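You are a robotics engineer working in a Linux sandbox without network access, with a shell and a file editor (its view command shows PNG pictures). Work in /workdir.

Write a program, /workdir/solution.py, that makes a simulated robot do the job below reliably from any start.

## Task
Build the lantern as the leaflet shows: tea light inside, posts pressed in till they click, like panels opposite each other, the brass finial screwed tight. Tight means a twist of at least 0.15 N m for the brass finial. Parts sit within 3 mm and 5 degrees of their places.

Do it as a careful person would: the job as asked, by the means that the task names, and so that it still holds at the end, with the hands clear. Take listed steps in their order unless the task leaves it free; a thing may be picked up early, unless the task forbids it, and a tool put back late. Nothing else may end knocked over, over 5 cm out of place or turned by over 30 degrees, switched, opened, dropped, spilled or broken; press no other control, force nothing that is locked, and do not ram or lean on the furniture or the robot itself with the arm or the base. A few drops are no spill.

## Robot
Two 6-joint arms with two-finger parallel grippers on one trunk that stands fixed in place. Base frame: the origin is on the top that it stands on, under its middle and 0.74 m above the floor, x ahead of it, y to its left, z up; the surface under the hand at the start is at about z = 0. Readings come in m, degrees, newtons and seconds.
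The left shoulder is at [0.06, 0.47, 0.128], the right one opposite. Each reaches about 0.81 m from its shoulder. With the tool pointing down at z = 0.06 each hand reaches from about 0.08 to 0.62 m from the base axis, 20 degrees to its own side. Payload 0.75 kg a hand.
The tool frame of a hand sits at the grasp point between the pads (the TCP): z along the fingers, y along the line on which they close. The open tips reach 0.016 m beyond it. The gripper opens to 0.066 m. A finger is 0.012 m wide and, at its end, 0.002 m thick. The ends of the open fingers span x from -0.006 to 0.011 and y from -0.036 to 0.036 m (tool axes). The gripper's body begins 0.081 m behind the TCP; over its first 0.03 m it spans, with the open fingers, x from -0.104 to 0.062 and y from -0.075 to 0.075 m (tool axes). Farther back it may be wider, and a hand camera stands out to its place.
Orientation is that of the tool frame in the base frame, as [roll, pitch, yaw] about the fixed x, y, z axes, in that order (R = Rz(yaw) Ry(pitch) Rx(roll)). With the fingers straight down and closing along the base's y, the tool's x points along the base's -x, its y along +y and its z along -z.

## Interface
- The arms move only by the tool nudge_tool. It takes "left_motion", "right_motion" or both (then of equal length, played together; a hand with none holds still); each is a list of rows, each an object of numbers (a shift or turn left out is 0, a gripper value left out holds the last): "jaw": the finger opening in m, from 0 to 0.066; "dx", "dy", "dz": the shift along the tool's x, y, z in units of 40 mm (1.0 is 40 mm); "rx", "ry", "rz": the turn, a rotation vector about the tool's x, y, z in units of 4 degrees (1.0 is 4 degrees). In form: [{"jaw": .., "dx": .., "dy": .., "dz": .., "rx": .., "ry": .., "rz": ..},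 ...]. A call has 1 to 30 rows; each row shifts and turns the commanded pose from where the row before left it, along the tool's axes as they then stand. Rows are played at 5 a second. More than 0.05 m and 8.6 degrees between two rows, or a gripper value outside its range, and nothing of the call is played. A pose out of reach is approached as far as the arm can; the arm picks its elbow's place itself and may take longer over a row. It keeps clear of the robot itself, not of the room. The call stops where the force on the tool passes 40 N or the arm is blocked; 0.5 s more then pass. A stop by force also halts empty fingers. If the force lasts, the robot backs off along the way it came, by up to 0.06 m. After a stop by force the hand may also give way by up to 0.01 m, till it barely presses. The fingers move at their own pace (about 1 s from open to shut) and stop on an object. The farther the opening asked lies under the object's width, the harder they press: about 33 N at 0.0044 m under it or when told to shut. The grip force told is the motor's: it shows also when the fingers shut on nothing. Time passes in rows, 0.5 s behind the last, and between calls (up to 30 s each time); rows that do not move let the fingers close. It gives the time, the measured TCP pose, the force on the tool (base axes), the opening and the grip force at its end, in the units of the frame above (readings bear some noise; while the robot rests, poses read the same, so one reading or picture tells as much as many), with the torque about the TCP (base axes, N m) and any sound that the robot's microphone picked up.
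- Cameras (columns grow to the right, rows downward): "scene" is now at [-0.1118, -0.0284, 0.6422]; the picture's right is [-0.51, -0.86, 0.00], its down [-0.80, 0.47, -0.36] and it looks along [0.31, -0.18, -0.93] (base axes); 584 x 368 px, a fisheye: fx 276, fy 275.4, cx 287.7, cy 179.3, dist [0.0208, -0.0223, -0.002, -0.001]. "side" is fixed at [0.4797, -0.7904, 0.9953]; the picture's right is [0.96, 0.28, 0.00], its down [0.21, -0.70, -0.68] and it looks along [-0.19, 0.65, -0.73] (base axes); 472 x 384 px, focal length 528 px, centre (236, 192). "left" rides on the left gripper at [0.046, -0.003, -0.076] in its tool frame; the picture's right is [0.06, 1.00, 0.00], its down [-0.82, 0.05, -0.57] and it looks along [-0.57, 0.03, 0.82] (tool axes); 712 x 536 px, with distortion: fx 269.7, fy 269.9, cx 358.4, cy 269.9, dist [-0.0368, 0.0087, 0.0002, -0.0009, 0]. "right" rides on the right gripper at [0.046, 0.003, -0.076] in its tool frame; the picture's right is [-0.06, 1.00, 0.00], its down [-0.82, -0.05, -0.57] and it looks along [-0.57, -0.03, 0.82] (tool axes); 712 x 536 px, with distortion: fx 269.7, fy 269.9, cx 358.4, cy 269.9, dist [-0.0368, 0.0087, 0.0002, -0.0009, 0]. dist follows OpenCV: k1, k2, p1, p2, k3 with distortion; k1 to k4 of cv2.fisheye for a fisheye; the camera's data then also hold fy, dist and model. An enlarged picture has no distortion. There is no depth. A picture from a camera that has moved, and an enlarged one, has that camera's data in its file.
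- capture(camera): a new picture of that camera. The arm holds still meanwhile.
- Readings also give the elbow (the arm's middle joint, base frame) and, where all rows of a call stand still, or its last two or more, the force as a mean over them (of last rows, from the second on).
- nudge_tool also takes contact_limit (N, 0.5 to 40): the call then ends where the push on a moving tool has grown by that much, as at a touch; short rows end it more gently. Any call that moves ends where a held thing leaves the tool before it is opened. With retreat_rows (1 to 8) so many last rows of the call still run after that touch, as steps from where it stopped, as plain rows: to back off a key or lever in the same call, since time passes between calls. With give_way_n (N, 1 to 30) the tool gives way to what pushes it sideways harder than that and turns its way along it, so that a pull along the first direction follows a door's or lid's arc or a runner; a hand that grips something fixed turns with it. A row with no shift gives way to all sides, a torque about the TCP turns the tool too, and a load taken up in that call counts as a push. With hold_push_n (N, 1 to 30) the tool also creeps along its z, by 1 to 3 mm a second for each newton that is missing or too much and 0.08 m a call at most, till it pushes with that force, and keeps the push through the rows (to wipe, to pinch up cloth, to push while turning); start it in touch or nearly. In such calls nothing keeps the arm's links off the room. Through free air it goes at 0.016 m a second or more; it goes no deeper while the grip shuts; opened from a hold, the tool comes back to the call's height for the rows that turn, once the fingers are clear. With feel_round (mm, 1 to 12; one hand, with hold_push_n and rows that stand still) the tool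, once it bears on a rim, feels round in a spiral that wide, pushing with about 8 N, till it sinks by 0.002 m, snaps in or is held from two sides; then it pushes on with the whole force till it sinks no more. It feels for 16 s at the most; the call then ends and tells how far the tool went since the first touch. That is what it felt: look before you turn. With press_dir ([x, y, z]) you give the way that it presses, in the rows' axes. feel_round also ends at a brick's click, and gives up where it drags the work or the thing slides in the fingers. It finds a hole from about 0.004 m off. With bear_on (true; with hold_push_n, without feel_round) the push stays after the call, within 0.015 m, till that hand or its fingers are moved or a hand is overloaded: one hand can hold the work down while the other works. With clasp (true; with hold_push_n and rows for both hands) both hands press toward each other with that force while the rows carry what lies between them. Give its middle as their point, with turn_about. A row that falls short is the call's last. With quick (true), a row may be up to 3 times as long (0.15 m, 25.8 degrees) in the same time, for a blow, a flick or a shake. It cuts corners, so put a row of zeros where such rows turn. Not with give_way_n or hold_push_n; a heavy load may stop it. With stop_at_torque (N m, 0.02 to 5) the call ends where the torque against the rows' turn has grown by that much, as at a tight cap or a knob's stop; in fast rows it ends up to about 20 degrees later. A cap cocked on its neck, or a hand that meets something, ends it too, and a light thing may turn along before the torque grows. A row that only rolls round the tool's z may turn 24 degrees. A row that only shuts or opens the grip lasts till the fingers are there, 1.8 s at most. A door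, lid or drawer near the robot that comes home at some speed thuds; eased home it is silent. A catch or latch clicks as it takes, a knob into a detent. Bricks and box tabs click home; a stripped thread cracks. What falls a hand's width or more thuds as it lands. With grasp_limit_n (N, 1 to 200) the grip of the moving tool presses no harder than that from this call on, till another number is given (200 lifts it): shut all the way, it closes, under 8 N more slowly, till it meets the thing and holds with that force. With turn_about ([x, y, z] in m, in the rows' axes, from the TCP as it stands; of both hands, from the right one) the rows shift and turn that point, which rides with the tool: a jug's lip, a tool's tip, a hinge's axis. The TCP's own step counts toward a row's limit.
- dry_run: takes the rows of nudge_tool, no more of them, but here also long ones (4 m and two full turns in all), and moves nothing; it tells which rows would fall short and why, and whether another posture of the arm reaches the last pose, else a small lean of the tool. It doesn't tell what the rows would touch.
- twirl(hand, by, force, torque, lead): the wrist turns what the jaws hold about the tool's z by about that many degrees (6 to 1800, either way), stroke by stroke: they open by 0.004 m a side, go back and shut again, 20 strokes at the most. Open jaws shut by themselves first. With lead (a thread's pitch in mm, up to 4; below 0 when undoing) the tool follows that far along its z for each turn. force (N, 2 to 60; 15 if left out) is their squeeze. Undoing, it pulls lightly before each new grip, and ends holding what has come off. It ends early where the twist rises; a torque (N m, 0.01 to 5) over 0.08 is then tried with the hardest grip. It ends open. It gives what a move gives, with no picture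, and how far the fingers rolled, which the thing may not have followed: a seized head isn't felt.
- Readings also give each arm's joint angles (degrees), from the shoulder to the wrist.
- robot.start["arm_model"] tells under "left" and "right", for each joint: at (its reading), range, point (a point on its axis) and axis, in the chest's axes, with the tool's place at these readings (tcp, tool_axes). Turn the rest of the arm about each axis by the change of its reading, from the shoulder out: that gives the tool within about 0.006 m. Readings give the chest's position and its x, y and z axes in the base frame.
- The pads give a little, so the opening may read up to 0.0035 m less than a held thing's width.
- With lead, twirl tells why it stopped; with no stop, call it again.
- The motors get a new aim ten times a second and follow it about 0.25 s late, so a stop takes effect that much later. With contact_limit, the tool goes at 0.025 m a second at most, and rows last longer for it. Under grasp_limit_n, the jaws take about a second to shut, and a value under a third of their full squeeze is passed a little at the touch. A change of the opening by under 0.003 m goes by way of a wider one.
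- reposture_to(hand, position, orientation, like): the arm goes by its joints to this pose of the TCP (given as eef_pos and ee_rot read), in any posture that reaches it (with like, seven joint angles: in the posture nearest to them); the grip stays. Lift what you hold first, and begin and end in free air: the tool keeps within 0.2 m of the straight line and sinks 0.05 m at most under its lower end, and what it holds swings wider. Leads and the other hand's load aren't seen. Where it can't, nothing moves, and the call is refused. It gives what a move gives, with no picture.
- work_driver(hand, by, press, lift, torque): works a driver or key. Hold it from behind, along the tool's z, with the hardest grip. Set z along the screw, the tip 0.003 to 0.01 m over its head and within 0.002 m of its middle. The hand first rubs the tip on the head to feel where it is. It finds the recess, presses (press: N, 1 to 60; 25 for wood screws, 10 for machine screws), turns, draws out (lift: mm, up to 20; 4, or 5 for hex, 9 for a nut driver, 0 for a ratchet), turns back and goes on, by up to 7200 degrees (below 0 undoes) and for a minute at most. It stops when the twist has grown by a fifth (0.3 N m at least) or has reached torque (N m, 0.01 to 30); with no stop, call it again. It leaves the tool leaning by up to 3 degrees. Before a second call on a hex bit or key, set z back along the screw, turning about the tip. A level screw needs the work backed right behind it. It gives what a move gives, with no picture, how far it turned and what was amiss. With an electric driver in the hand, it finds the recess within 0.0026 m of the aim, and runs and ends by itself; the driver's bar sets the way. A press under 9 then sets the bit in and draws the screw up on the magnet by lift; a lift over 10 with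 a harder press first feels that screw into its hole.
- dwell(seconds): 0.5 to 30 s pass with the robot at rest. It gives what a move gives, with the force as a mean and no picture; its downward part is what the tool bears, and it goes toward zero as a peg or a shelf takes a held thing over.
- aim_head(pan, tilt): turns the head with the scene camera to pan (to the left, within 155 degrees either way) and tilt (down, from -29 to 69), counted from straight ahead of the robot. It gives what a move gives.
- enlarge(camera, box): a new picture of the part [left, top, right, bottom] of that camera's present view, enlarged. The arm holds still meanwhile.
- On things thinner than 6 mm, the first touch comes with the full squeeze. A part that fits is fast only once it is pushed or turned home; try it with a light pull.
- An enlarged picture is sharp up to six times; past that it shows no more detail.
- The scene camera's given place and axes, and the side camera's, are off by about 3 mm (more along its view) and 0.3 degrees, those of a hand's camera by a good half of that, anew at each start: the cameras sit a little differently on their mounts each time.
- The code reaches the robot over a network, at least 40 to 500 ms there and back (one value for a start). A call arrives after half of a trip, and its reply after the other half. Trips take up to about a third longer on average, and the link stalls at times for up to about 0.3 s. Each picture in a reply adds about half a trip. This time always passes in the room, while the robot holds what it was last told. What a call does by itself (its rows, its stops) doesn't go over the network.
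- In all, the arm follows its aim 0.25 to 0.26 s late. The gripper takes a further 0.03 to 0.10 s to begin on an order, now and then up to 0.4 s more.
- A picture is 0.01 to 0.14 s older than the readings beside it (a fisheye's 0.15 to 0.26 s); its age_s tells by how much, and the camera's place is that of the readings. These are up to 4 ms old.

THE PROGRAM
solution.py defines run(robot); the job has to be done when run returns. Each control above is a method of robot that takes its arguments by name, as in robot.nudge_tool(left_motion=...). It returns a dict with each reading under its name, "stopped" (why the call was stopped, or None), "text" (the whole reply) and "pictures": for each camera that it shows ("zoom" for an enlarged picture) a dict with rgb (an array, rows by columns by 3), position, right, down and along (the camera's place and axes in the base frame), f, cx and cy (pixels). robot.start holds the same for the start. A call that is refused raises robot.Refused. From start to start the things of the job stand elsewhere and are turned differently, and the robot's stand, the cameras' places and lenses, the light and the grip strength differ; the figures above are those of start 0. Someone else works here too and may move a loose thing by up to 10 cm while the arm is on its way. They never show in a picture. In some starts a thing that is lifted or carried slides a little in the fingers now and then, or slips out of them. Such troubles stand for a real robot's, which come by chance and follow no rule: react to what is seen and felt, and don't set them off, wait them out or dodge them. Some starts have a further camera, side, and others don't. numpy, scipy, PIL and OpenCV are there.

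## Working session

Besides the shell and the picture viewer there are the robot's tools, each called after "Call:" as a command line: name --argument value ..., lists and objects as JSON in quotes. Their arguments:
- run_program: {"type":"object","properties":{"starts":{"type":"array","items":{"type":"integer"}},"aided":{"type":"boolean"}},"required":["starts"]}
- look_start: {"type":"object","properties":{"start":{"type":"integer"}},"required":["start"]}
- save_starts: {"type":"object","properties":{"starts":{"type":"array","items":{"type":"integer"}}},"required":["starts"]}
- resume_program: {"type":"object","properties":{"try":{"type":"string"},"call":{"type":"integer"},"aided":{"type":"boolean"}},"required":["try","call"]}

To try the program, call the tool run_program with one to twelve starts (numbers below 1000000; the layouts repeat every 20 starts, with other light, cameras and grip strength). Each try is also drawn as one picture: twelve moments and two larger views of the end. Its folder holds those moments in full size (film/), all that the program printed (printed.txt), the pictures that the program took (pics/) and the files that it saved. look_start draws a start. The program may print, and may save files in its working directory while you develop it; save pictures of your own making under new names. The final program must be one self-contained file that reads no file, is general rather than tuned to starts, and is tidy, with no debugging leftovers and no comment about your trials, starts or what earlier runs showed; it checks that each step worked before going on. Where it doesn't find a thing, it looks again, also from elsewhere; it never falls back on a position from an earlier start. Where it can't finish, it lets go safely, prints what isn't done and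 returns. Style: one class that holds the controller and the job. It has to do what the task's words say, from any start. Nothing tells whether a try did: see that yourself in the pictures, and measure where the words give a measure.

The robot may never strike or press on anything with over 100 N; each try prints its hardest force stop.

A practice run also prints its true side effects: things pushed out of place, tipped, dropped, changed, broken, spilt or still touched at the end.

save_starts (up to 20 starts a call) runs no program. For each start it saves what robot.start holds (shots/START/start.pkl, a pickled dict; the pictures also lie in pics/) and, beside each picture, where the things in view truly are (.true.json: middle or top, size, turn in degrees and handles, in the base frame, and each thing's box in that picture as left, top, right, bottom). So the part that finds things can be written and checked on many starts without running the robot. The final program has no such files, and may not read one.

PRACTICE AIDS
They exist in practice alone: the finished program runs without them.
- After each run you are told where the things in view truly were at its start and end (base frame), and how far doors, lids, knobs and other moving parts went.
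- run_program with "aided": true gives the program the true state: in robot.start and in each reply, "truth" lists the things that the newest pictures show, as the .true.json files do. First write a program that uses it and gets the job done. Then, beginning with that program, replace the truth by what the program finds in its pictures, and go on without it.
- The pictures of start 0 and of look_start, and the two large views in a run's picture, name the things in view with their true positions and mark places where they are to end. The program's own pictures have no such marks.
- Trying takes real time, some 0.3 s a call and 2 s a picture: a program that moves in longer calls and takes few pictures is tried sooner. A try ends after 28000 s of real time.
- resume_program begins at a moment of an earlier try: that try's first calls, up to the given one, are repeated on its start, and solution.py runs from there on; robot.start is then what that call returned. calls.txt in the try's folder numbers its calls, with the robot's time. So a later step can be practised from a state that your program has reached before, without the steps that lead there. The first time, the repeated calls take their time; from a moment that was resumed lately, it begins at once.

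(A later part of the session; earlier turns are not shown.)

Call:
run_program --starts '[805,807,808,809,810,811,812,813,815,816,817,821]'

```text
start 805: the program ran to its end; ended at 1031 s after 618 calls; force stops 0; side effects: none; picture: runs/040_start805/film.png
truly, at the start (base frame, m): battery tea light middle [0.179, 0.159, 0.029], turned -71.0 degrees; copper tree panel middle [0.158, -0.15, 0.061], turned -90.0 degrees; gold sunburst panel middle [0.21, -0.15, 0.061], turned -90.0 degrees; copper tree panel middle [0.262, -0.15, 0.061], turned -90.0 degrees; gold sunburst panel middle [0.314, -0.15, 0.061], turned -90.0 degrees; lantern roof middle [0.337, 0.277, 0.038], turned -87.0 degrees; copper roof step middle [0.346, -0.062, 0.015], turned 165.0 degrees; black roof step middle [0.394, 0.006, 0.015], turned 160.0 degrees; grooved post middle [0.165, 0.225, 0.071], turned -90.0 degrees; grooved post middle [0.22, 0.225, 0.071], turned -90.0 degrees; grooved post middle [0.165, 0.28, 0.071], turned -90.0 degrees; grooved post middle [0.22, 0.28, 0.071], turned -90.0 degrees; brass finial middle [0.205, -0.234, 0.027], turned -147.0 degrees; lantern leaflet middle [0.525, 0.055, 0.133], turned -90.0 degrees; lantern base middle [0.215, 0.055, 0.02], turned -90.0 degrees; lantern project board middle [0.265, 0.055, 0.015], turned -90.0 degrees
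truly, at the end (base frame, m): battery tea light middle [0.215, 0.055, 0.041], turned -86.0 degrees; copper tree panel middle [0.216, 0.103, 0.083], turned -1.0 degrees; gold sunburst panel middle [0.263, 0.055, 0.083], turned -91.0 degrees; copper tree panel middle [0.215, 0.007, 0.083], turned 179.0 degrees; gold sunburst panel middle [0.167, 0.055, 0.083], turned -91.0 degrees; lantern roof middle [0.215, 0.055, 0.165], turned -91.0 degrees; copper roof step middle [0.216, 0.055, 0.164], turned 179.0 degrees; black roof step middle [0.215, 0.055, 0.176], turned 179.0 degrees; grooved post middle [0.264, 0.103, 0.083], turned 180.0 degrees; grooved post middle [0.167, 0.103, 0.083], turned -90.0 degrees; grooved post middle [0.167, 0.007, 0.083], turned -90.0 degrees; grooved post middle [0.263, 0.007, 0.083], turned -91.0 degrees; brass finial middle [0.215, 0.055, 0.2], turned 124.0 degrees; red t-shirt middle [0.35, 0.479, 0.039]; blue t-shirt middle [0.359, -0.36, 0.038]; grey shirt tray middle [0.355, -0.365, 0.025], turned -90.0 degrees
The lantern is built, its posts have clicked, and its finial took 0.24 N m.
real 2174

start 807: the program ran to its end; ended at 1432 s after 733 calls; force stops 0; side effects: none; picture: runs/040_start807/film.png
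truly, at the start (base frame, m): battery tea light middle [0.336, 0.116, 0.029], turned -64.0 degrees; copper tree panel middle [0.258, -0.2, 0.061], turned -90.0 degrees; gold sunburst panel middle [0.31, -0.2, 0.061], turned -90.0 degrees; copper tree panel middle [0.362, -0.2, 0.061], turned -90.0 degrees; gold sunburst panel middle [0.414, -0.2, 0.061], turned -90.0 degrees; lantern roof middle [0.437, 0.227, 0.038], turned -87.0 degrees; copper roof step middle [0.2, -0.097, 0.012], turned -68.0 degrees; black roof step middle [0.235, 0.107, 0.015], turned 38.0 degrees; grooved post middle [0.265, 0.175, 0.071], turned -90.0 degrees; grooved post middle [0.32, 0.175, 0.071], turned -90.0 degrees; grooved post middle [0.265, 0.23, 0.071], turned -90.0 degrees; grooved post middle [0.32, 0.23, 0.071], turned -90.0 degrees; brass finial middle [0.177, -0.157, 0.009], turned 98.0 degrees; lantern base middle [0.315, 0.005, 0.02], turned -90.0 degrees; lantern project board middle [0.365, 0.005, 0.015], turned -90.0 degrees; lantern leaflet middle [0.625, 0.005, 0.133], turned -90.0 degrees
truly, at the end (base frame, m): battery tea light middle [0.316, 0.007, 0.041], turned -76.0 degrees; copper tree panel middle [0.315, 0.054, 0.083], turned 0.0 degrees; gold sunburst panel middle [0.267, 0.006, 0.083], turned -90.0 degrees; copper tree panel middle [0.315, -0.042, 0.083], turned 180.0 degrees; gold sunburst panel middle [0.363, 0.006, 0.083], turned -90.0 degrees; lantern roof middle [0.316, 0.006, 0.165], turned -90.0 degrees; copper roof step middle [0.315, 0.006, 0.164], turned -1.0 degrees; black roof step middle [0.315, 0.006, 0.176], turned -1.0 degrees; grooved post middle [0.363, 0.054, 0.083], turned -180.0 degrees; grooved post middle [0.267, 0.054,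 0.083], turned -90.0 degrees; grooved post middle [0.363, -0.042, 0.083], turned -90.0 degrees; grooved post middle [0.267, -0.042, 0.083], turned -90.0 degrees; brass finial middle [0.316, 0.006, 0.2], turned 95.0 degrees; red t-shirt middle [0.45, 0.429, 0.039]; blue t-shirt middle [0.459, -0.409, 0.038]; white shirt tray middle [0.455, 0.425, 0.025], turned -90.0 degrees
The lantern is built, its posts have clicked, and its finial took 0.26 N m.
real 2692

start 808: the program ran to its end; ended at 978 s after 572 calls; force stops 0; side effects: none; picture: runs/040_start808/film.png
truly, at the start (base frame, m): battery tea light middle [0.361, 0.158, 0.029], turned 1.0 degrees; copper tree panel middle [0.208, -0.15, 0.061], turned -90.0 degrees; gold sunburst panel middle [0.26, -0.15, 0.061], turned -90.0 degrees; copper tree panel middle [0.312, -0.15, 0.061], turned -90.0 degrees; gold sunburst panel middle [0.364, -0.15, 0.061], turned -90.0 degrees; lantern roof middle [0.387, 0.277, 0.038], turned -87.0 degrees; copper roof step middle [0.413, -0.116, 0.015], turned 174.0 degrees; black roof step middle [0.447, 0.146, 0.015], turned 10.0 degrees; grooved post middle [0.215, 0.225, 0.071], turned -90.0 degrees; grooved post middle [0.27, 0.225, 0.071], turned -90.0 degrees; grooved post middle [0.215, 0.28, 0.071], turned -90.0 degrees; grooved post middle [0.27, 0.28, 0.071], turned -90.0 degrees; brass finial middle [0.358, -0.074, 0.027], turned 99.0 degrees; lantern project board middle [0.315, 0.055, 0.015], turned -90.0 degrees; lantern base middle [0.265, 0.055, 0.02], turned -90.0 degrees; lantern leaflet middle [0.575, 0.055, 0.133], turned -90.0 degrees
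truly, at the end (base frame, m): battery tea light middle [0.266, 0.055, 0.041], turned -14.0 degrees; copper tree panel middle [0.266, 0.103, 0.083], turned -1.0 degrees; gold sunburst panel middle [0.313, 0.054, 0.083], turned -91.0 degrees; copper tree panel middle [0.265, 0.007, 0.083], turned 179.0 degrees; gold sunburst panel middle [0.218, 0.055, 0.083], turned -91.0 degrees; lantern roof middle [0.265, 0.055, 0.165], turned 179.0 degrees; copper roof step middle [0.265, 0.055, 0.164], turned -91.0 degrees; black roof step middle [0.265, 0.055, 0.176], turned -91.0 degrees; grooved post middle [0.313, 0.006, 0.083], turned 180.0 degrees; grooved post middle [0.218, 0.103, 0.083], turned 180.0 degrees; grooved post middle [0.217, 0.007, 0.083], turned 179.0 degrees; grooved post middle [0.314, 0.102, 0.083], turned -90.0 degrees; brass finial middle [0.265, 0.055, 0.2], turned 102.0 degrees; red t-shirt middle [0.4, 0.479, 0.039]; blue t-shirt middle [0.409, -0.359, 0.038]; white shirt tray middle [0.405, 0.475, 0.025], turned -90.0 degrees
The lantern is built, its posts have clicked, and its finial took 0.23 N m.
real 2039

start 809: the program ran to its end; ended at 1015 s after 613 calls; force stops 0; side effects: none; picture: runs/040_start809/film.png
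truly, at the start (base frame, m): battery tea light middle [0.149, -0.069, 0.025], turned -149.0 degrees; copper tree panel middle [0.208, -0.15, 0.061], turned -90.0 degrees; gold sunburst panel middle [0.26, -0.15, 0.061], turned -90.0 degrees; copper tree panel middle [0.312, -0.15, 0.061], turned -90.0 degrees; gold sunburst panel middle [0.364, -0.15, 0.061], turned -90.0 degrees; lantern roof middle [0.37, 0.252, 0.038], turned -1.0 degrees; copper roof step middle [0.438, 0.062, 0.015], turned -1.0 degrees; black roof step middle [0.203, 0.334, 0.015], turned 51.0 degrees; grooved post middle [0.215, 0.225, 0.071], turned -90.0 degrees; grooved post middle [0.27, 0.225, 0.071], turned -90.0 degrees; grooved post middle [0.215, 0.28, 0.071], turned -90.0 degrees; grooved post middle [0.27, 0.28, 0.071], turned -90.0 degrees; brass finial middle [0.451, -0.191, 0.027], turned 152.0 degrees; lantern base middle [0.265, 0.055, 0.02], turned -90.0 degrees; lantern project board middle [0.315, 0.055, 0.015], turned -90.0 degrees; blue t-shirt middle [0.409, -0.359, 0.038]
truly, at the end (base frame, m): battery tea light middle [0.264, 0.056, 0.041], turned 134.0 degrees; copper tree panel middle [0.264, 0.103, 0.083], turned 0.0 degrees; gold sunburst panel middle [0.312, 0.055, 0.083], turned -90.0 degrees; copper tree panel middle [0.264, 0.007, 0.083], turned 180.0 degrees; gold sunburst panel middle [0.216, 0.055, 0.083], turned -90.0 degrees; lantern roof middle [0.264, 0.055, 0.165], turned -91.0 degrees; copper roof step middle [0.263, 0.056, 0.164], turned -91.0 degrees; black roof step middle [0.264, 0.055, 0.176], turned 89.0 degrees; grooved post middle [0.312, 0.103, 0.083], turned 180.0 degrees; grooved post middle [0.216, 0.103, 0.083], turned -90.0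 degrees; grooved post middle [0.312, 0.007, 0.083], turned -90.0 degrees; grooved post middle [0.216, 0.007, 0.083], turned -90.0 degrees; brass finial middle [0.264, 0.055, 0.2], turned -168.0 degrees; red t-shirt middle [0.4, 0.479, 0.039]; blue t-shirt middle [0.409, -0.359, 0.038]; white shirt tray middle [0.405, 0.475, 0.025], turned -90.0 degrees
The lantern is built, its posts have clicked, and its finial took 0.23 N m.
real 2150

start 810: the program ran to its end; ended at 1061 s after 598 calls; force stops 0; side effects: none; picture: runs/040_start810/film.png
truly, at the start (base frame, m): battery tea light middle [0.148, -0.052, 0.024], turned -45.0 degrees; copper tree panel middle [0.208, -0.2, 0.061], turned -90.0 degrees; gold sunburst panel middle [0.26, -0.2, 0.061], turned -90.0 degrees; copper tree panel middle [0.312, -0.2, 0.061], turned -90.0 degrees; gold sunburst panel middle [0.364, -0.2, 0.061], turned -90.0 degrees; lantern roof middle [0.182, 0.325, 0.035], turned 95.0 degrees; copper roof step middle [0.43, 0.011, 0.015], turned -18.0 degrees; black roof step middle [0.242, 0.108, 0.015], turned 177.0 degrees; grooved post middle [0.215, 0.175, 0.071], turned -90.0 degrees; grooved post middle [0.27, 0.175, 0.071], turned -90.0 degrees; grooved post middle [0.215, 0.23, 0.071], turned -90.0 degrees; grooved post middle [0.27, 0.23, 0.071], turned -90.0 degrees; brass finial middle [0.392, -0.067, 0.027], turned -72.0 degrees; lantern base middle [0.265, 0.005, 0.02], turned -90.0 degrees; lantern project board middle [0.315, 0.005, 0.015], turned -90.0 degrees; lantern leaflet middle [0.575, 0.005, 0.133], turned -90.0 degrees
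truly, at the end (base frame, m): battery tea light middle [0.266, 0.003, 0.041], turned 32.0 degrees; copper tree panel middle [0.266, 0.052, 0.083], turned -1.0 degrees; gold sunburst panel middle [0.314, 0.003, 0.083], turned -91.0 degrees; copper tree panel middle [0.265, -0.044, 0.083], turned 179.0 degrees; gold sunburst panel middle [0.218, 0.004, 0.083], turned -91.0 degrees; lantern roof middle [0.266, 0.003, 0.165], turned -1.0 degrees; copper roof step middle [0.266, 0.003, 0.164], turned -1.0 degrees; black roof step middle [0.265, 0.003, 0.176], turned 178.0 degrees; grooved post middle [0.314, 0.051, 0.083], turned 179.0 degrees; grooved post middle [0.218, 0.052, 0.083], turned -91.0 degrees; grooved post middle [0.313, -0.045, 0.083], turned -91.0 degrees; grooved post middle [0.217, -0.044, 0.083], turned -90.0 degrees; brass finial middle [0.266, 0.003, 0.2], turned -82.0 degrees; red t-shirt middle [0.4, 0.429, 0.039]; blue t-shirt middle [0.409, -0.409, 0.038]; white shirt tray middle [0.405, 0.425, 0.025], turned -90.0 degrees
The lantern is built, its posts have clicked, and its finial took 0.24 N m.
real 2199

start 811: the program ran to its end; ended at 1179 s after 706 calls; force stops 0; side effects: none; picture: runs/040_start811/film.png
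truly, at the start (base frame, m): battery tea light middle [0.359, -0.111, 0.029], turned 45.0 degrees; copper tree panel middle [0.258, -0.2, 0.061], turned -90.0 degrees; gold sunburst panel middle [0.31, -0.2, 0.061], turned -90.0 degrees; copper tree panel middle [0.362, -0.2, 0.061], turned -90.0 degrees; gold sunburst panel middle [0.414, -0.2, 0.061], turned -90.0 degrees; lantern roof middle [0.437, 0.227, 0.038], turned -87.0 degrees; copper roof step middle [0.418, -0.043, 0.015], turned -94.0 degrees; black roof step middle [0.466, -0.202, 0.015], turned -153.0 degrees; grooved post middle [0.265, 0.175, 0.071], turned -90.0 degrees; grooved post middle [0.32, 0.175, 0.071], turned -90.0 degrees; grooved post middle [0.265, 0.23, 0.071], turned -90.0 degrees; grooved post middle [0.32, 0.23, 0.071], turned -90.0 degrees; brass finial middle [0.098, -0.186, 0.018], turned -168.0 degrees; lantern base middle [0.315, 0.005, 0.02], turned -90.0 degrees; lantern project board middle [0.365, 0.005, 0.015], turned -90.0 degrees; blue t-shirt middle [0.459, -0.41, 0.038]
truly, at the end (base frame, m): battery tea light middle [0.316, 0.001, 0.041], turned 147.0 degrees; copper tree panel middle [0.317, 0.05, 0.083], turned -2.0 degrees; gold sunburst panel middle [0.364, 0.001, 0.083], turned -92.0 degrees; copper tree panel middle [0.314, -0.045, 0.083], turned 178.0 degrees; gold sunburst panel middle [0.268, 0.003, 0.083], turned -92.0 degrees; lantern roof middle [0.316, 0.002, 0.165], turned 178.0 degrees; copper roof step middle [0.316, 0.002, 0.164], turned -92.0 degrees; black roof step middle [0.316, 0.002, 0.176], turned -92.0 degrees; grooved post middle [0.267, -0.044, 0.083], turned 179.0 degrees; grooved post middle [0.269, 0.052, 0.083], turned 179.0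 degrees; grooved post middle [0.363, -0.047, 0.083], turned 179.0 degrees; grooved post middle [0.365, 0.049, 0.083], turned -91.0 degrees; brass finial middle [0.316, 0.002, 0.2], turned 56.0 degrees; blue t-shirt middle [0.459, -0.41, 0.038]; red t-shirt middle [0.45, 0.429, 0.039]; grey shirt tray middle [0.455, -0.415, 0.025], turned -90.0 degrees
The lantern is built, its posts have clicked, and its finial took 0.24 N m.
real 2407

start 812: the program ran to its end; ended at 1090 s after 724 calls; force stops 0; side effects: none; picture: runs/040_start812/film.png
truly, at the start (base frame, m): battery tea light middle [0.098, 0.114, 0.024], turned -135.0 degrees; copper tree panel middle [0.158, -0.15, 0.061], turned -90.0 degrees; gold sunburst panel middle [0.21, -0.15, 0.061], turned -90.0 degrees; copper tree panel middle [0.262, -0.15, 0.061], turned -90.0 degrees; gold sunburst panel middle [0.314, -0.15, 0.061], turned -90.0 degrees; lantern roof middle [0.337, 0.277, 0.038], turned -87.0 degrees; copper roof step middle [0.113, -0.173, 0.015], turned -53.0 degrees; black roof step middle [0.138, 0.348, 0.015], turned -118.0 degrees; grooved post middle [0.165, 0.225, 0.071], turned -90.0 degrees; grooved post middle [0.22, 0.225, 0.071], turned -90.0 degrees; grooved post middle [0.165, 0.28, 0.071], turned -90.0 degrees; grooved post middle [0.22, 0.28, 0.071], turned -90.0 degrees; brass finial middle [0.174, 0.187, 0.027], turned -10.0 degrees; lantern project board middle [0.265, 0.055, 0.015], turned -90.0 degrees; lantern leaflet middle [0.529, 0.077, 0.133], turned -91.0 degrees; lantern base middle [0.215, 0.055, 0.02], turned -90.0 degrees
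truly, at the end (base frame, m): battery tea light middle [0.216, 0.054, 0.041], turned -76.0 degrees; copper tree panel middle [0.215, 0.103, 0.083], turned 0.0 degrees; gold sunburst panel middle [0.263, 0.054, 0.083], turned -90.0 degrees; copper tree panel middle [0.215, 0.007, 0.083], turned 180.0 degrees; gold sunburst panel middle [0.167, 0.054, 0.083], turned -90.0 degrees; lantern roof middle [0.215, 0.054, 0.165], turned 180.0 degrees; copper roof step middle [0.215, 0.054, 0.164], turned -1.0 degrees; black roof step middle [0.134, 0.356, 0.013], turned -122.0 degrees; grooved post middle [0.263, 0.103, 0.083], turned 180.0 degrees; grooved post middle [0.167, 0.103, 0.083], turned -90.0 degrees; grooved post middle [0.167, 0.007, 0.083], turned -90.0 degrees; grooved post middle [0.263, 0.006, 0.083], turned -90.0 degrees; brass finial middle [0.016, 0.155, 0.018], turned -138.0 degrees; red t-shirt middle [0.35, 0.479, 0.039]; blue t-shirt middle [0.359, -0.36, 0.038]; white shirt tray middle [0.355, 0.475, 0.025], turned -90.0 degrees
Stopped: the black step can't be gripped.
Not done: fitting the black step, fitting the finial, clicking every post home, tightening the finial.
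real 2037

start 813: the program ran to its end; ended at 1078 s after 617 calls; force stops 0; side effects: none; picture: runs/040_start813/film.png
truly, at the start (base frame, m): battery tea light middle [0.176, -0.099, 0.029], turned -177.0 degrees; copper tree panel middle [0.208, -0.2, 0.061], turned -90.0 degrees; gold sunburst panel middle [0.26, -0.2, 0.061], turned -90.0 degrees; copper tree panel middle [0.312, -0.2, 0.061], turned -90.0 degrees; gold sunburst panel middle [0.364, -0.2, 0.061], turned -90.0 degrees; lantern roof middle [0.387, 0.227, 0.038], turned -87.0 degrees; copper roof step middle [0.409, 0.117, 0.015], turned 0.0 degrees; black roof step middle [0.153, -0.01, 0.012], turned -51.0 degrees; grooved post middle [0.215, 0.175, 0.071], turned -90.0 degrees; grooved post middle [0.27, 0.175, 0.071], turned -90.0 degrees; grooved post middle [0.215, 0.23, 0.071], turned -90.0 degrees; grooved post middle [0.27, 0.23, 0.071], turned -90.0 degrees; brass finial middle [0.34, -0.117, 0.027], turned 87.0 degrees; lantern project board middle [0.315, 0.005, 0.015], turned -90.0 degrees; lantern base middle [0.265, 0.005, 0.02], turned -90.0 degrees; lantern leaflet middle [0.575, 0.005, 0.133], turned -90.0 degrees
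truly, at the end (base frame, m): battery tea light middle [0.266, 0.001, 0.041], turned -164.0 degrees; copper tree panel middle [0.267, 0.05, 0.083], turned -2.0 degrees; gold sunburst panel middle [0.314, 0.0, 0.083], turned -92.0 degrees; copper tree panel middle [0.264, -0.046, 0.083], turned 178.0 degrees; gold sunburst panel middle [0.218, 0.003, 0.083], turned -92.0 degrees; lantern roof middle [0.266, 0.002, 0.165], turned 178.0 degrees; copper roof step middle [0.266, 0.001, 0.164], turned -3.0 degrees; black roof step middle [0.265, 0.001, 0.176], turned -3.0 degrees; grooved post middle [0.315, 0.049, 0.083], turned 178.0 degrees; grooved post middle [0.219, 0.051, 0.083], turned -92.0 degrees; grooved post middle [0.312, -0.047, 0.083], turned -92.0 degrees; grooved post middle [0.216, -0.045, 0.083], turned -92.0 degrees; brass finial middle [0.266, 0.002, 0.2], turned -173.0 degrees; red t-shirt middle [0.4, 0.429, 0.039]; blue t-shirt middle [0.409, -0.409, 0.038]; grey shirt tray middle [0.405, -0.415, 0.025], turned -90.0 degrees
The lantern is built, its posts have clicked, and its finial took 0.23 N m.
real 2220

start 815: the program ran to its end; ended at 1359 s after 734 calls; force stops 0; side effects: none; picture: runs/040_start815/film.png
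truly, at the start (base frame, m): battery tea light middle [0.161, 0.231, 0.02], turned -85.0 degrees; copper tree panel middle [0.258, -0.2, 0.061], turned -90.0 degrees; gold sunburst panel middle [0.31, -0.2, 0.061], turned -90.0 degrees; copper tree panel middle [0.362, -0.2, 0.061], turned -90.0 degrees; gold sunburst panel middle [0.414, -0.2, 0.061], turned -90.0 degrees; lantern roof middle [0.437, 0.227, 0.038], turned -87.0 degrees; copper roof step middle [0.478, 0.007, 0.015], turned 151.0 degrees; black roof step middle [0.34, 0.269, 0.015], turned -170.0 degrees; grooved post middle [0.265, 0.175, 0.071], turned -90.0 degrees; grooved post middle [0.32, 0.175, 0.071], turned -90.0 degrees; grooved post middle [0.265, 0.23, 0.071], turned -90.0 degrees; grooved post middle [0.32, 0.23, 0.071], turned -90.0 degrees; brass finial middle [0.238, 0.12, 0.027], turned 160.0 degrees; lantern base middle [0.315, 0.005, 0.02], turned -90.0 degrees; lantern project board middle [0.365, 0.005, 0.015], turned -90.0 degrees; lantern leaflet middle [0.625, 0.005, 0.133], turned -90.0 degrees
truly, at the end (base frame, m): battery tea light middle [0.316, 0.009, 0.041], turned -53.0 degrees; copper tree panel middle [0.315, 0.056, 0.083], turned 0.0 degrees; gold sunburst panel middle [0.364, 0.009, 0.083], turned -90.0 degrees; copper tree panel middle [0.317, -0.04, 0.083], turned -179.0 degrees; gold sunburst panel middle [0.268, 0.008, 0.083], turned -90.0 degrees; lantern roof middle [0.316, 0.009, 0.165], turned -179.0 degrees; copper roof step middle [0.316, 0.009, 0.164], turned 90.0 degrees; black roof step middle [0.316, 0.009, 0.176], turned 180.0 degrees; grooved post middle [0.363, 0.057, 0.083], turned -179.0 degrees; grooved post middle [0.267, 0.056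, 0.083], turned -89.0 degrees; grooved post middle [0.365, -0.039, 0.083], turned -89.0 degrees; grooved post middle [0.269, -0.04, 0.083], turned -89.0 degrees; brass finial middle [0.316, 0.009, 0.2], turned 89.0 degrees; red t-shirt middle [0.45, 0.429, 0.039]; blue t-shirt middle [0.459, -0.409, 0.038]; white shirt tray middle [0.455, 0.425, 0.025], turned -90.0 degrees
The lantern is built, its posts have clicked, and its finial took 0.24 N m.
real 2598

start 816: the program ran to its end; ended at 1142 s after 666 calls; force stops 0; side effects: none; picture: runs/040_start816/film.png
truly, at the start (base frame, m): battery tea light middle [0.218, 0.335, 0.029], turned -122.0 degrees; copper tree panel middle [0.158, -0.15, 0.061], turned -90.0 degrees; gold sunburst panel middle [0.21, -0.15, 0.061], turned -90.0 degrees; copper tree panel middle [0.262, -0.15, 0.061], turned -90.0 degrees; gold sunburst panel middle [0.314, -0.15, 0.061], turned -90.0 degrees; lantern roof middle [0.337, 0.277, 0.038], turned -87.0 degrees; copper roof step middle [0.172, -0.051, 0.015], turned -97.0 degrees; black roof step middle [0.393, 0.157, 0.015], turned -22.0 degrees; grooved post middle [0.165, 0.225, 0.071], turned -90.0 degrees; grooved post middle [0.22, 0.225, 0.071], turned -90.0 degrees; grooved post middle [0.165, 0.28, 0.071], turned -90.0 degrees; grooved post middle [0.22, 0.28, 0.071], turned -90.0 degrees; brass finial middle [0.075, 0.021, 0.009], turned 36.0 degrees; lantern project board middle [0.265, 0.055, 0.015], turned -90.0 degrees; lantern base middle [0.215, 0.055, 0.02], turned -90.0 degrees; lantern leaflet middle [0.525, 0.055, 0.133], turned -90.0 degrees
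truly, at the end (base frame, m): battery tea light middle [0.216, 0.054, 0.041], turned -77.0 degrees; copper tree panel middle [0.215, 0.103, 0.083], turned -1.0 degrees; gold sunburst panel middle [0.263, 0.054, 0.083], turned -91.0 degrees; copper tree panel middle [0.215, 0.007, 0.083], turned 179.0 degrees; gold sunburst panel middle [0.167, 0.055, 0.083], turned -91.0 degrees; lantern roof middle [0.215, 0.055, 0.165], turned 179.0 degrees; copper roof step middle [0.215, 0.055, 0.164], turned -91.0 degrees; black roof step middle [0.216, 0.055, 0.176], turned -92.0 degrees; grooved post middle [0.263, 0.103, 0.083], turned 180.0 degrees; grooved post middle [0.167, 0.103, 0.083], turned -90.0 degrees; grooved post middle [0.167, 0.007, 0.083], turned -90.0 degrees; grooved post middle [0.263, 0.007, 0.083], turned -90.0 degrees; brass finial middle [0.215, 0.055, 0.2], turned 11.0 degrees; red t-shirt middle [0.35, 0.479, 0.039]; blue t-shirt middle [0.359, -0.36, 0.038]; grey shirt tray middle [0.355, -0.365, 0.025], turned -90.0 degrees
The lantern is built, its posts have clicked, and its finial took 0.24 N m.
real 2308

start 817: the program ran to its end; ended at 1028 s after 626 calls; force stops 0; side effects: none; picture: runs/040_start817/film.png
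truly, at the start (base frame, m): battery tea light middle [0.168, 0.154, 0.029], turned 153.0 degrees; copper tree panel middle [0.208, -0.2, 0.061], turned -90.0 degrees; gold sunburst panel middle [0.26, -0.2, 0.061], turned -90.0 degrees; copper tree panel middle [0.312, -0.2, 0.061], turned -90.0 degrees; gold sunburst panel middle [0.364, -0.2, 0.061], turned -90.0 degrees; lantern roof middle [0.387, 0.227, 0.038], turned -87.0 degrees; copper roof step middle [0.272, 0.115, 0.015], turned -153.0 degrees; black roof step middle [0.365, -0.002, 0.015], turned 165.0 degrees; grooved post middle [0.215, 0.175, 0.071], turned -90.0 degrees; grooved post middle [0.27, 0.175, 0.071], turned -90.0 degrees; grooved post middle [0.215, 0.23, 0.071], turned -90.0 degrees; grooved post middle [0.27, 0.23, 0.071], turned -90.0 degrees; brass finial middle [0.356, 0.1, 0.027], turned 0.0 degrees; lantern base middle [0.265, 0.005, 0.02], turned -90.0 degrees; lantern project board middle [0.315, 0.005, 0.015], turned -90.0 degrees; red t-shirt middle [0.4, 0.429, 0.039]
truly, at the end (base frame, m): battery tea light middle [0.265, 0.006, 0.041], turned 79.0 degrees; copper tree panel middle [0.265, 0.053, 0.083], turned 0.0 degrees; gold sunburst panel middle [0.313, 0.005, 0.083], turned -91.0 degrees; copper tree panel middle [0.264, -0.043, 0.083], turned 180.0 degrees; gold sunburst panel middle [0.217, 0.005, 0.083], turned -91.0 degrees; lantern roof middle [0.265, 0.005, 0.165], turned 179.0 degrees; copper roof step middle [0.265, 0.006, 0.164], turned -91.0 degrees; black roof step middle [0.265, 0.006, 0.176], turned 89.0 degrees; grooved post middle [0.313, 0.053, 0.083], turned 180.0 degrees; grooved post middle [0.217, 0.053, 0.083], turned -90.0 degrees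; grooved post middle [0.313, -0.043, 0.083], turned -90.0 degrees; grooved post middle [0.217, -0.043, 0.083], turned -90.0 degrees; brass finial middle [0.265, 0.005, 0.2], turned -140.0 degrees; red t-shirt middle [0.4, 0.429, 0.039]; blue t-shirt middle [0.409, -0.409, 0.038]; grey shirt tray middle [0.405, -0.415, 0.025], turned -90.0 degrees
The lantern is built, its posts have clicked, and its finial took 0.27 N m.
real 2154

start 821: the program ran to its end; ended at 1104 s after 578 calls; force stops 0; side effects: none; picture: runs/040_start821/film.png
truly, at the start (base frame, m): battery tea light middle [0.31, -0.112, 0.029], turned -65.0 degrees; copper tree panel middle [0.158, -0.2, 0.061], turned -90.0 degrees; gold sunburst panel middle [0.21, -0.2, 0.061], turned -90.0 degrees; copper tree panel middle [0.262, -0.2, 0.061], turned -90.0 degrees; gold sunburst panel middle [0.314, -0.2, 0.061], turned -90.0 degrees; lantern roof middle [0.347, 0.245, 0.038], turned -85.0 degrees; copper roof step middle [0.384, 0.053, 0.015], turned -44.0 degrees; black roof step middle [0.255, 0.137, 0.015], turned 15.0 degrees; grooved post middle [0.165, 0.175, 0.071], turned -90.0 degrees; grooved post middle [0.22, 0.175, 0.071], turned -90.0 degrees; grooved post middle [0.165, 0.23, 0.071], turned -90.0 degrees; grooved post middle [0.22, 0.23, 0.071], turned -90.0 degrees; brass finial middle [0.31, 0.11, 0.027], turned 3.0 degrees; lantern project board middle [0.265, 0.005, 0.015], turned -90.0 degrees; lantern base middle [0.215, 0.005, 0.02], turned -90.0 degrees; lantern leaflet middle [0.53, 0.019, 0.133], turned -90.0 degrees
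truly, at the end (base frame, m): battery tea light middle [0.215, 0.006, 0.041], turned -97.0 degrees; copper tree panel middle [0.215, 0.054, 0.083], turned -1.0 degrees; gold sunburst panel middle [0.262, 0.006, 0.083], turned -91.0 degrees; copper tree panel middle [0.214, -0.042, 0.083], turned 179.0 degrees; gold sunburst panel middle [0.167, 0.007, 0.083], turned -91.0 degrees; lantern roof middle [0.214, 0.007, 0.165], turned 179.0 degrees; copper roof step middle [0.215, 0.007, 0.164], turned -1.0 degrees; black roof step middle [0.215, 0.007, 0.176], turned 89.0 degrees; grooved post middle [0.262, -0.042, 0.083], turned -91.0 degrees; grooved post middle [0.167, 0.055, 0.083], turned -91.0 degrees; grooved post middle [0.166, -0.041, 0.083], turned 179.0 degrees; grooved post middle [0.263, 0.054, 0.083], turned -91.0 degrees; brass finial middle [0.214, 0.007, 0.2], turned -82.0 degrees; red t-shirt middle [0.35, 0.429, 0.039]; blue t-shirt middle [0.359, -0.409, 0.038]; grey shirt tray middle [0.355, -0.415, 0.025], turned -90.0 degrees
The lantern is built, its posts have clicked, and its finial took 0.23 N m.
real 2215
```

```bash
cd /workdir; grep -vE "near|  move|down " runs/040_start812/notes.txt | awk '/checkpoint 2$/{f=1} f' | cut -c1-200 | head -70; ls runs/040_start812 | grep -E "black" | head -40
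```

```text
[337 533s] checkpoint 2
[338 533s] fit black step [-77.4 294.3   9.4  -0.2  -1.   61.7] d [-0.2  0.  -0.   0.  -0.   0. ] 0.51 0.93 154 
[338 533s] fit finial [ 38.8 118.2   9.1  -0.   -0.   -0.4] d [-0.2  0.1 -0.  -0.  -0.   0. ] 0.38 0.94 164 
[338 533s] PLAN black step left [-74.5 292.5  28.9 179.  -14.8 151.9] 1.3
[341 545s] fit black step [-77.3 294.6   9.6  -0.3  -1.   62. ] d [-0.2  0.3  0.2 -0.  -0.1  0.4] 0.37 0.94 94 
[347 555s] gripped [-0.2  1.   6.8  0.6  0.6 -0.3] 0.0265
[351 562s] fit roof [ -0.3  -0.5 136.2  -0.1  -0.1   0. ] d [ 0.2 -0.5 -0.3 -0.  -0.   0. ] 0.38 1.0 526 
[352 562s] fit roof [ -0.4  -0.6 137.1  -0.    0.1  -0. ] d [-0.1 -0.2  0.9  0.   0.2 -0.1] 0.3 1.0 371 
[352 562s] fit black step [  1.   -7.2 194.5  -6.5   7.3  -1. ] d [-0.7 -0.5  0.1 -1.5  0.5  0.1] 0.36 0.87 313 
[376 599s] fit roof [ -0.6  -0.2 136.2  -0.1  -0.1  -0. ] d [-0.3  0.3  0.   0.   0.  -0.1] 0.38 1.0 522 
[377 599s] fit roof [ -0.4  -0.2 137.1  -0.    0.1  -0.1] d [ 0.2 -0.   0.8  0.1  0.2 -0.1] 0.31 1.0 386 
[377 599s] fit black step [  0.6  -6.  215.9  -8.8  -7.1   0.3] d [-0.3 -0.7  0.  -0.9 -0.1  0.3] 0.43 0.84 250 
[401 636s] fit roof [ -0.6  -0.2 136.3  -0.1  -0.1  -0. ] d [ 0.1  0.   0.   0.  -0.   0. ] 0.38 1.0 596 
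[402 636s] fit roof [ -0.4  -0.1 137.   -0.    0.1  -0.1] d [ 0.1  0.1  0.8  0.   0.2 -0.1] 0.31 1.0 386 
[402 636s] fit black step [  2.1  -3.  218.4  -6.8   4.2  -0.1] d [ 0.2 -0.1  0.1 -0.4 -0.  -0.3] 0.35 0.89 310 
[426 672s] fit roof [ -0.7  -0.1 136.3  -0.1  -0.1  -0. ] d [-0.1  0.   0.1 -0.   0.   0. ] 0.37 1.0 532 
[427 672s] fit roof [ -0.4  -0.2 136.8  -0.    0.1  -0.1] d [ 0.2 -0.1  0.5  0.   0.2 -0.1] 0.32 1.0 386 
[427 672s] fit black step [  1.2  -5.6 216.3  -6.2  -5.5   0.1] d [ 0.1  0.3  0.1  0.4 -0.2  0.5] 0.39 0.81 248 
[448 708s] MISHAP the black step doesn't go on
[452 710s] fit roof [ -0.6  -0.1 136.3  -0.1  -0.1   0. ] d [ 0.1  0.  -0.   0.  -0.   0. ] 0.37 1.0 561 
[453 710s] fit roof [ -0.5  -0.2 136.8  -0.    0.1  -0. ] d [ 0.1 -0.1  0.5  0.   0.2 -0.1] 0.3 1.0 386 
[453 710s] fit black step [  1.7  -5.7 220.8 -10.    6.   -0.2] d [-0.  -0.4 -0.8 -1.5  0.3 -0.1] 0.42 0.93 271 
[477 747s] fit roof [ -0.6  -0.2 136.4  -0.1  -0.1  -0. ] d [-0.  -0.1  0.1 -0.   0.  -0.1] 0.39 1.0 509 
[478 747s] fit roof [ -0.4  -0.4 136.9  -0.    0.1  -0.1] d [ 0.2 -0.2  0.5  0.   0.2 -0.1] 0.31 1.0 386 
[478 747s] fit black step [  1.5  -4.8 216.9  -7.3  -6.9  -0.1] d [-0.   0.1  0.3  0.7  0.1  0.3] 0.44 0.86 202 
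[502 784s] fit roof [ -0.6  -0.2 136.3  -0.1  -0.1  -0. ] d [ 0.   0.  -0.1  0.  -0.   0. ] 0.38 1.0 576 
[503 784s] fit roof [ -0.4  -0.3 136.8  -0.    0.1  -0.1] d [ 0.2 -0.1  0.5  0.   0.2 -0.1] 0.31 1.0 386 
[503 784s] fit black step [  1.4  -4.2 219.9  -5.8   4.2   0.2] d [ 0.1  0.   0.3  0.8  0.1 -0.1] 0.37 0.89 307 
[527 821s] fit roof [ -0.7  -0.2 136.3  -0.1  -0.1  -0. ] d [-0.1 -0.  -0.  -0.   0.  -0. ] 0.38 1.0 532 
[528 821s] fit roof [ -0.4  -0.3 136.8  -0.    0.1  -0.1] d [ 0.3 -0.1  0.5  0.   0.2 -0.1] 0.31 1.0 386 
[528 821s] fit black step [  1.5  -5.3 218.   -7.6  -5.4  -0.2] d [-0.2 -0.1 -0.1 -0.8 -0.1 -0.1] 0.46 0.82 203 
[549 856s] MISHAP the black step doesn't go on
[553 862s] fit black step [-73.6 290.6  40.8  -3.5   0.2  63.2] d [-0.6  0.7 -0.4 -0.1 -0.3 -0.4] 0.45 0.89 197 
[563 875s] fit black step [-74.4 297.4   9.4  -0.3  -0.8  61.1] d [ 2.9  2.9 -0.2 -0.2  0.1 -1. ] 0.12 0.83 240 **
[563 875s] SEARCH black step 2 [-81.4 300.    7.6 -10.4  21.   59.4] 0.36 1.0 308 True
[564 875s] fit black step [-81.7 300.    7.5 -10.3  21.   59.4] d [-0.2 -0.1 -0.   0.   0.   0. ] 0.45 1.0 154 
[564 875s] fit finial [ 38.9 118.1   9.1  -0.   -0.   -0.4] d [-0.1  0.  -0.  -0.  -0.   0. ] 0.39 0.94 164 
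[564 875s] PLAN finial left [  39.9  121.3   28.6 -180.   -15.  -105.4] 1.3
[566 883s] fit finial [ 38.9 118.1   9.1  -0.   -0.2   0.5] d [-0.1  0.   0.   0.  -0.2  1. ] 0.21 0.96 120 
[572 892s] gripped [-2.1  0.9 -0.2  0.4  0.6 -0.2] 0.0216
[577 906s] fit finial [-195.3  108.6   17.9   -0.5   -1.2  149.1] d [-0.9 -0.4  0.3 -0.5  0.4  0.1] 0.22 0.93 149 
[577 906s] fit finial [-195.3  108.6   18.    -0.3   -1.2  149.1] d [-0.9 -0.4  0.4 -0.7  0.5  0.1] 0.22 0.93 149 
[577 906s] fit finial [-195.3  108.6   18.    -0.2   -1.2  149.2] d [-0.   0.   0.  -0.1 -0.   0.1] 0.22 0.93 149 
[577 906s] fit finial [-195.3  108.5   18.    -0.2   -1.2  149.1] d [-0.9 -0.4  0.5 -0.7  0.6  0.1] 0.22 0.93 149 
[577 906s] fit finial [-195.3  108.6   18.    -0.2   -1.2  149.2] d [-0.   0.   0.  -0.1 -0.   0.1] 0.22 0.93 149 
[586 918s] fit finial [-200.    99.3   -0.    -0.1   -0.1  150.5] d [-0.  -0.7 -0.   0.1  0.   0.5] 0.25 0.96 113 
[587 918s] fit black step [-81.5 300.    7.6 -10.3  21.   59.4] d [-0. -0. -0.  0.  0.  0.] 0.52 0.5 60 
[587 918s] fit finial [-200.    99.3   -0.    -0.1   -0.1  150.5] d [0. 0. 0. 0. 0. 0.] 0.0 0.5 0 **
[587 918s] PLAN finial left [-200.7   98.6   19.  -179.9   -0.    45.5] 0.3
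[589 920s] fit finial [-199.6   99.9    0.    -0.    -0.2  151.9] d [ 0.4  0.6  0.  -0.   0.1  1.4] 0.22 0.95 158 
[595 930s] gripped [-0.3  2.7 -0.8  0.8 -0.   0. ] 0.0213
[599 933s] fit finial [-199.1  101.3   20.    -0.7    0.4  149.8] d [-0.2  0.   0.4 -0.2 -0.6  0. ] 0.25 0.97 140 
[599 933s] fit finial [-199.   101.4   20.2   -0.7    0.4  149.8] d [-0.1  0.1  0.6 -0.2 -0.5  0. ] 0.25 0.97 140 
[599 933s] fit finial [-199.   101.4   20.2   -0.7    0.5  149.8] d [ 0.  -0.   0.  -0.1 -0.1  0.1] 0.25 0.97 140 
[599 933s] fit finial [-199.   101.4   20.2   -0.7    0.4  149.8] d [-0.1  0.1  0.6 -0.2 -0.5  0. ] 0.25 0.97 140 
[599 933s] fit finial [-199.   101.4   20.2   -0.7    0.5  149.8] d [ 0.  -0.  -0.  -0.1 -0.1  0.1] 0.25 0.97 140 
[609 946s] fit finial [-199.6  103.1   -0.1    0.1    0.   150.3] d [ 0.4  3.1 -0.1 -0.1  0.   0.3] 0.22 0.94 168 
[610 946s] fit black step [-81.4 300.    7.6 -10.4  21.   59.4] d [0. 0. 0. 0. 0. 0.] 0.0 0.5 0 **
[610 946s] fit finial [-199.6  103.1   -0.1    0.1    0.   150.3] d [0. 0. 0. 0. 0. 0.] 0.0 0.5 0 **
[610 946s] PLAN finial left [-199.6  102.1   18.9 -180.     0.1   90.3] 0.3
[612 950s] fit finial [-200.   103.    -0.2    0.1    0.   150.4] d [-0.4 -0.  -0.1  0.  -0.   0.1] 0.22 0.93 149 
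[615 954s] gripped [ 0.8  1.6  0.1  0.1 -0.3 -0.1] 0.0214
[619 959s] fit finial [-198.9  102.8   21.3   -0.5   -0.1 -179.8] d [-0.5  0.1  0.3  0.2  0.2 -0.1] 0.23 0.89 137 
[619 959s] fit finial [-199.   103.    21.8   -0.2    0.1 -179.8] d [-0.6  0.3  0.9 -0.2  0.  -0.1] 0.23 0.88 138 
[619 959s] fit finial [-199.1  103.    21.9   -0.1   -0.1 -179.8] d [-0.1 -0.   0.1 -0.1  0.1 -0. ] 0.23 0.88 136 
[619 959s] fit finial [-199.2  103.1   22.3    0.1    0.2 -179.8] d [-0.8  0.4  1.3 -0.5 -0.1 -0.1] 0.23 0.88 138 
[619 959s] fit finial [-199.3  103.1   22.3    0.2    0.  -179.8] d [-0.1 -0.   0.  -0.1  0.1 -0. ] 0.24 0.88 137 
[627 968s] fit finial [-200.   102.3   -0.2    0.2    0.  -179.8] d [-0.   2.3 -0.2 -0.2 -0.   0.2] 0.2 0.94 149 
[628 968s] fit black step [-81.4 300.    7.6 -10.4  21.   59.4] d [0. 0. 0. 0. 0. 0.] 0.0 0.5 0 **
[628 968s] fit finial [-200.   102.3   -0.2    0.2    0.  -179.8] d [0. 0. 0. 0. 0. 0.] 0.0 0.5 0 **
fit_341_blackstep.png
fit_352_blackstep.png
fit_377_blackstep.png
fit_402_blackstep.png
fit_427_blackstep.png
fit_453_blackstep.png
fit_478_blackstep.png
fit_503_blackstep.png
fit_528_blackstep.png
fit_553_blackstep.png
fit_563_blackstep.png
search_022_blackstep.png
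search_024_blackstep.png
search_563_blackstep.png
```

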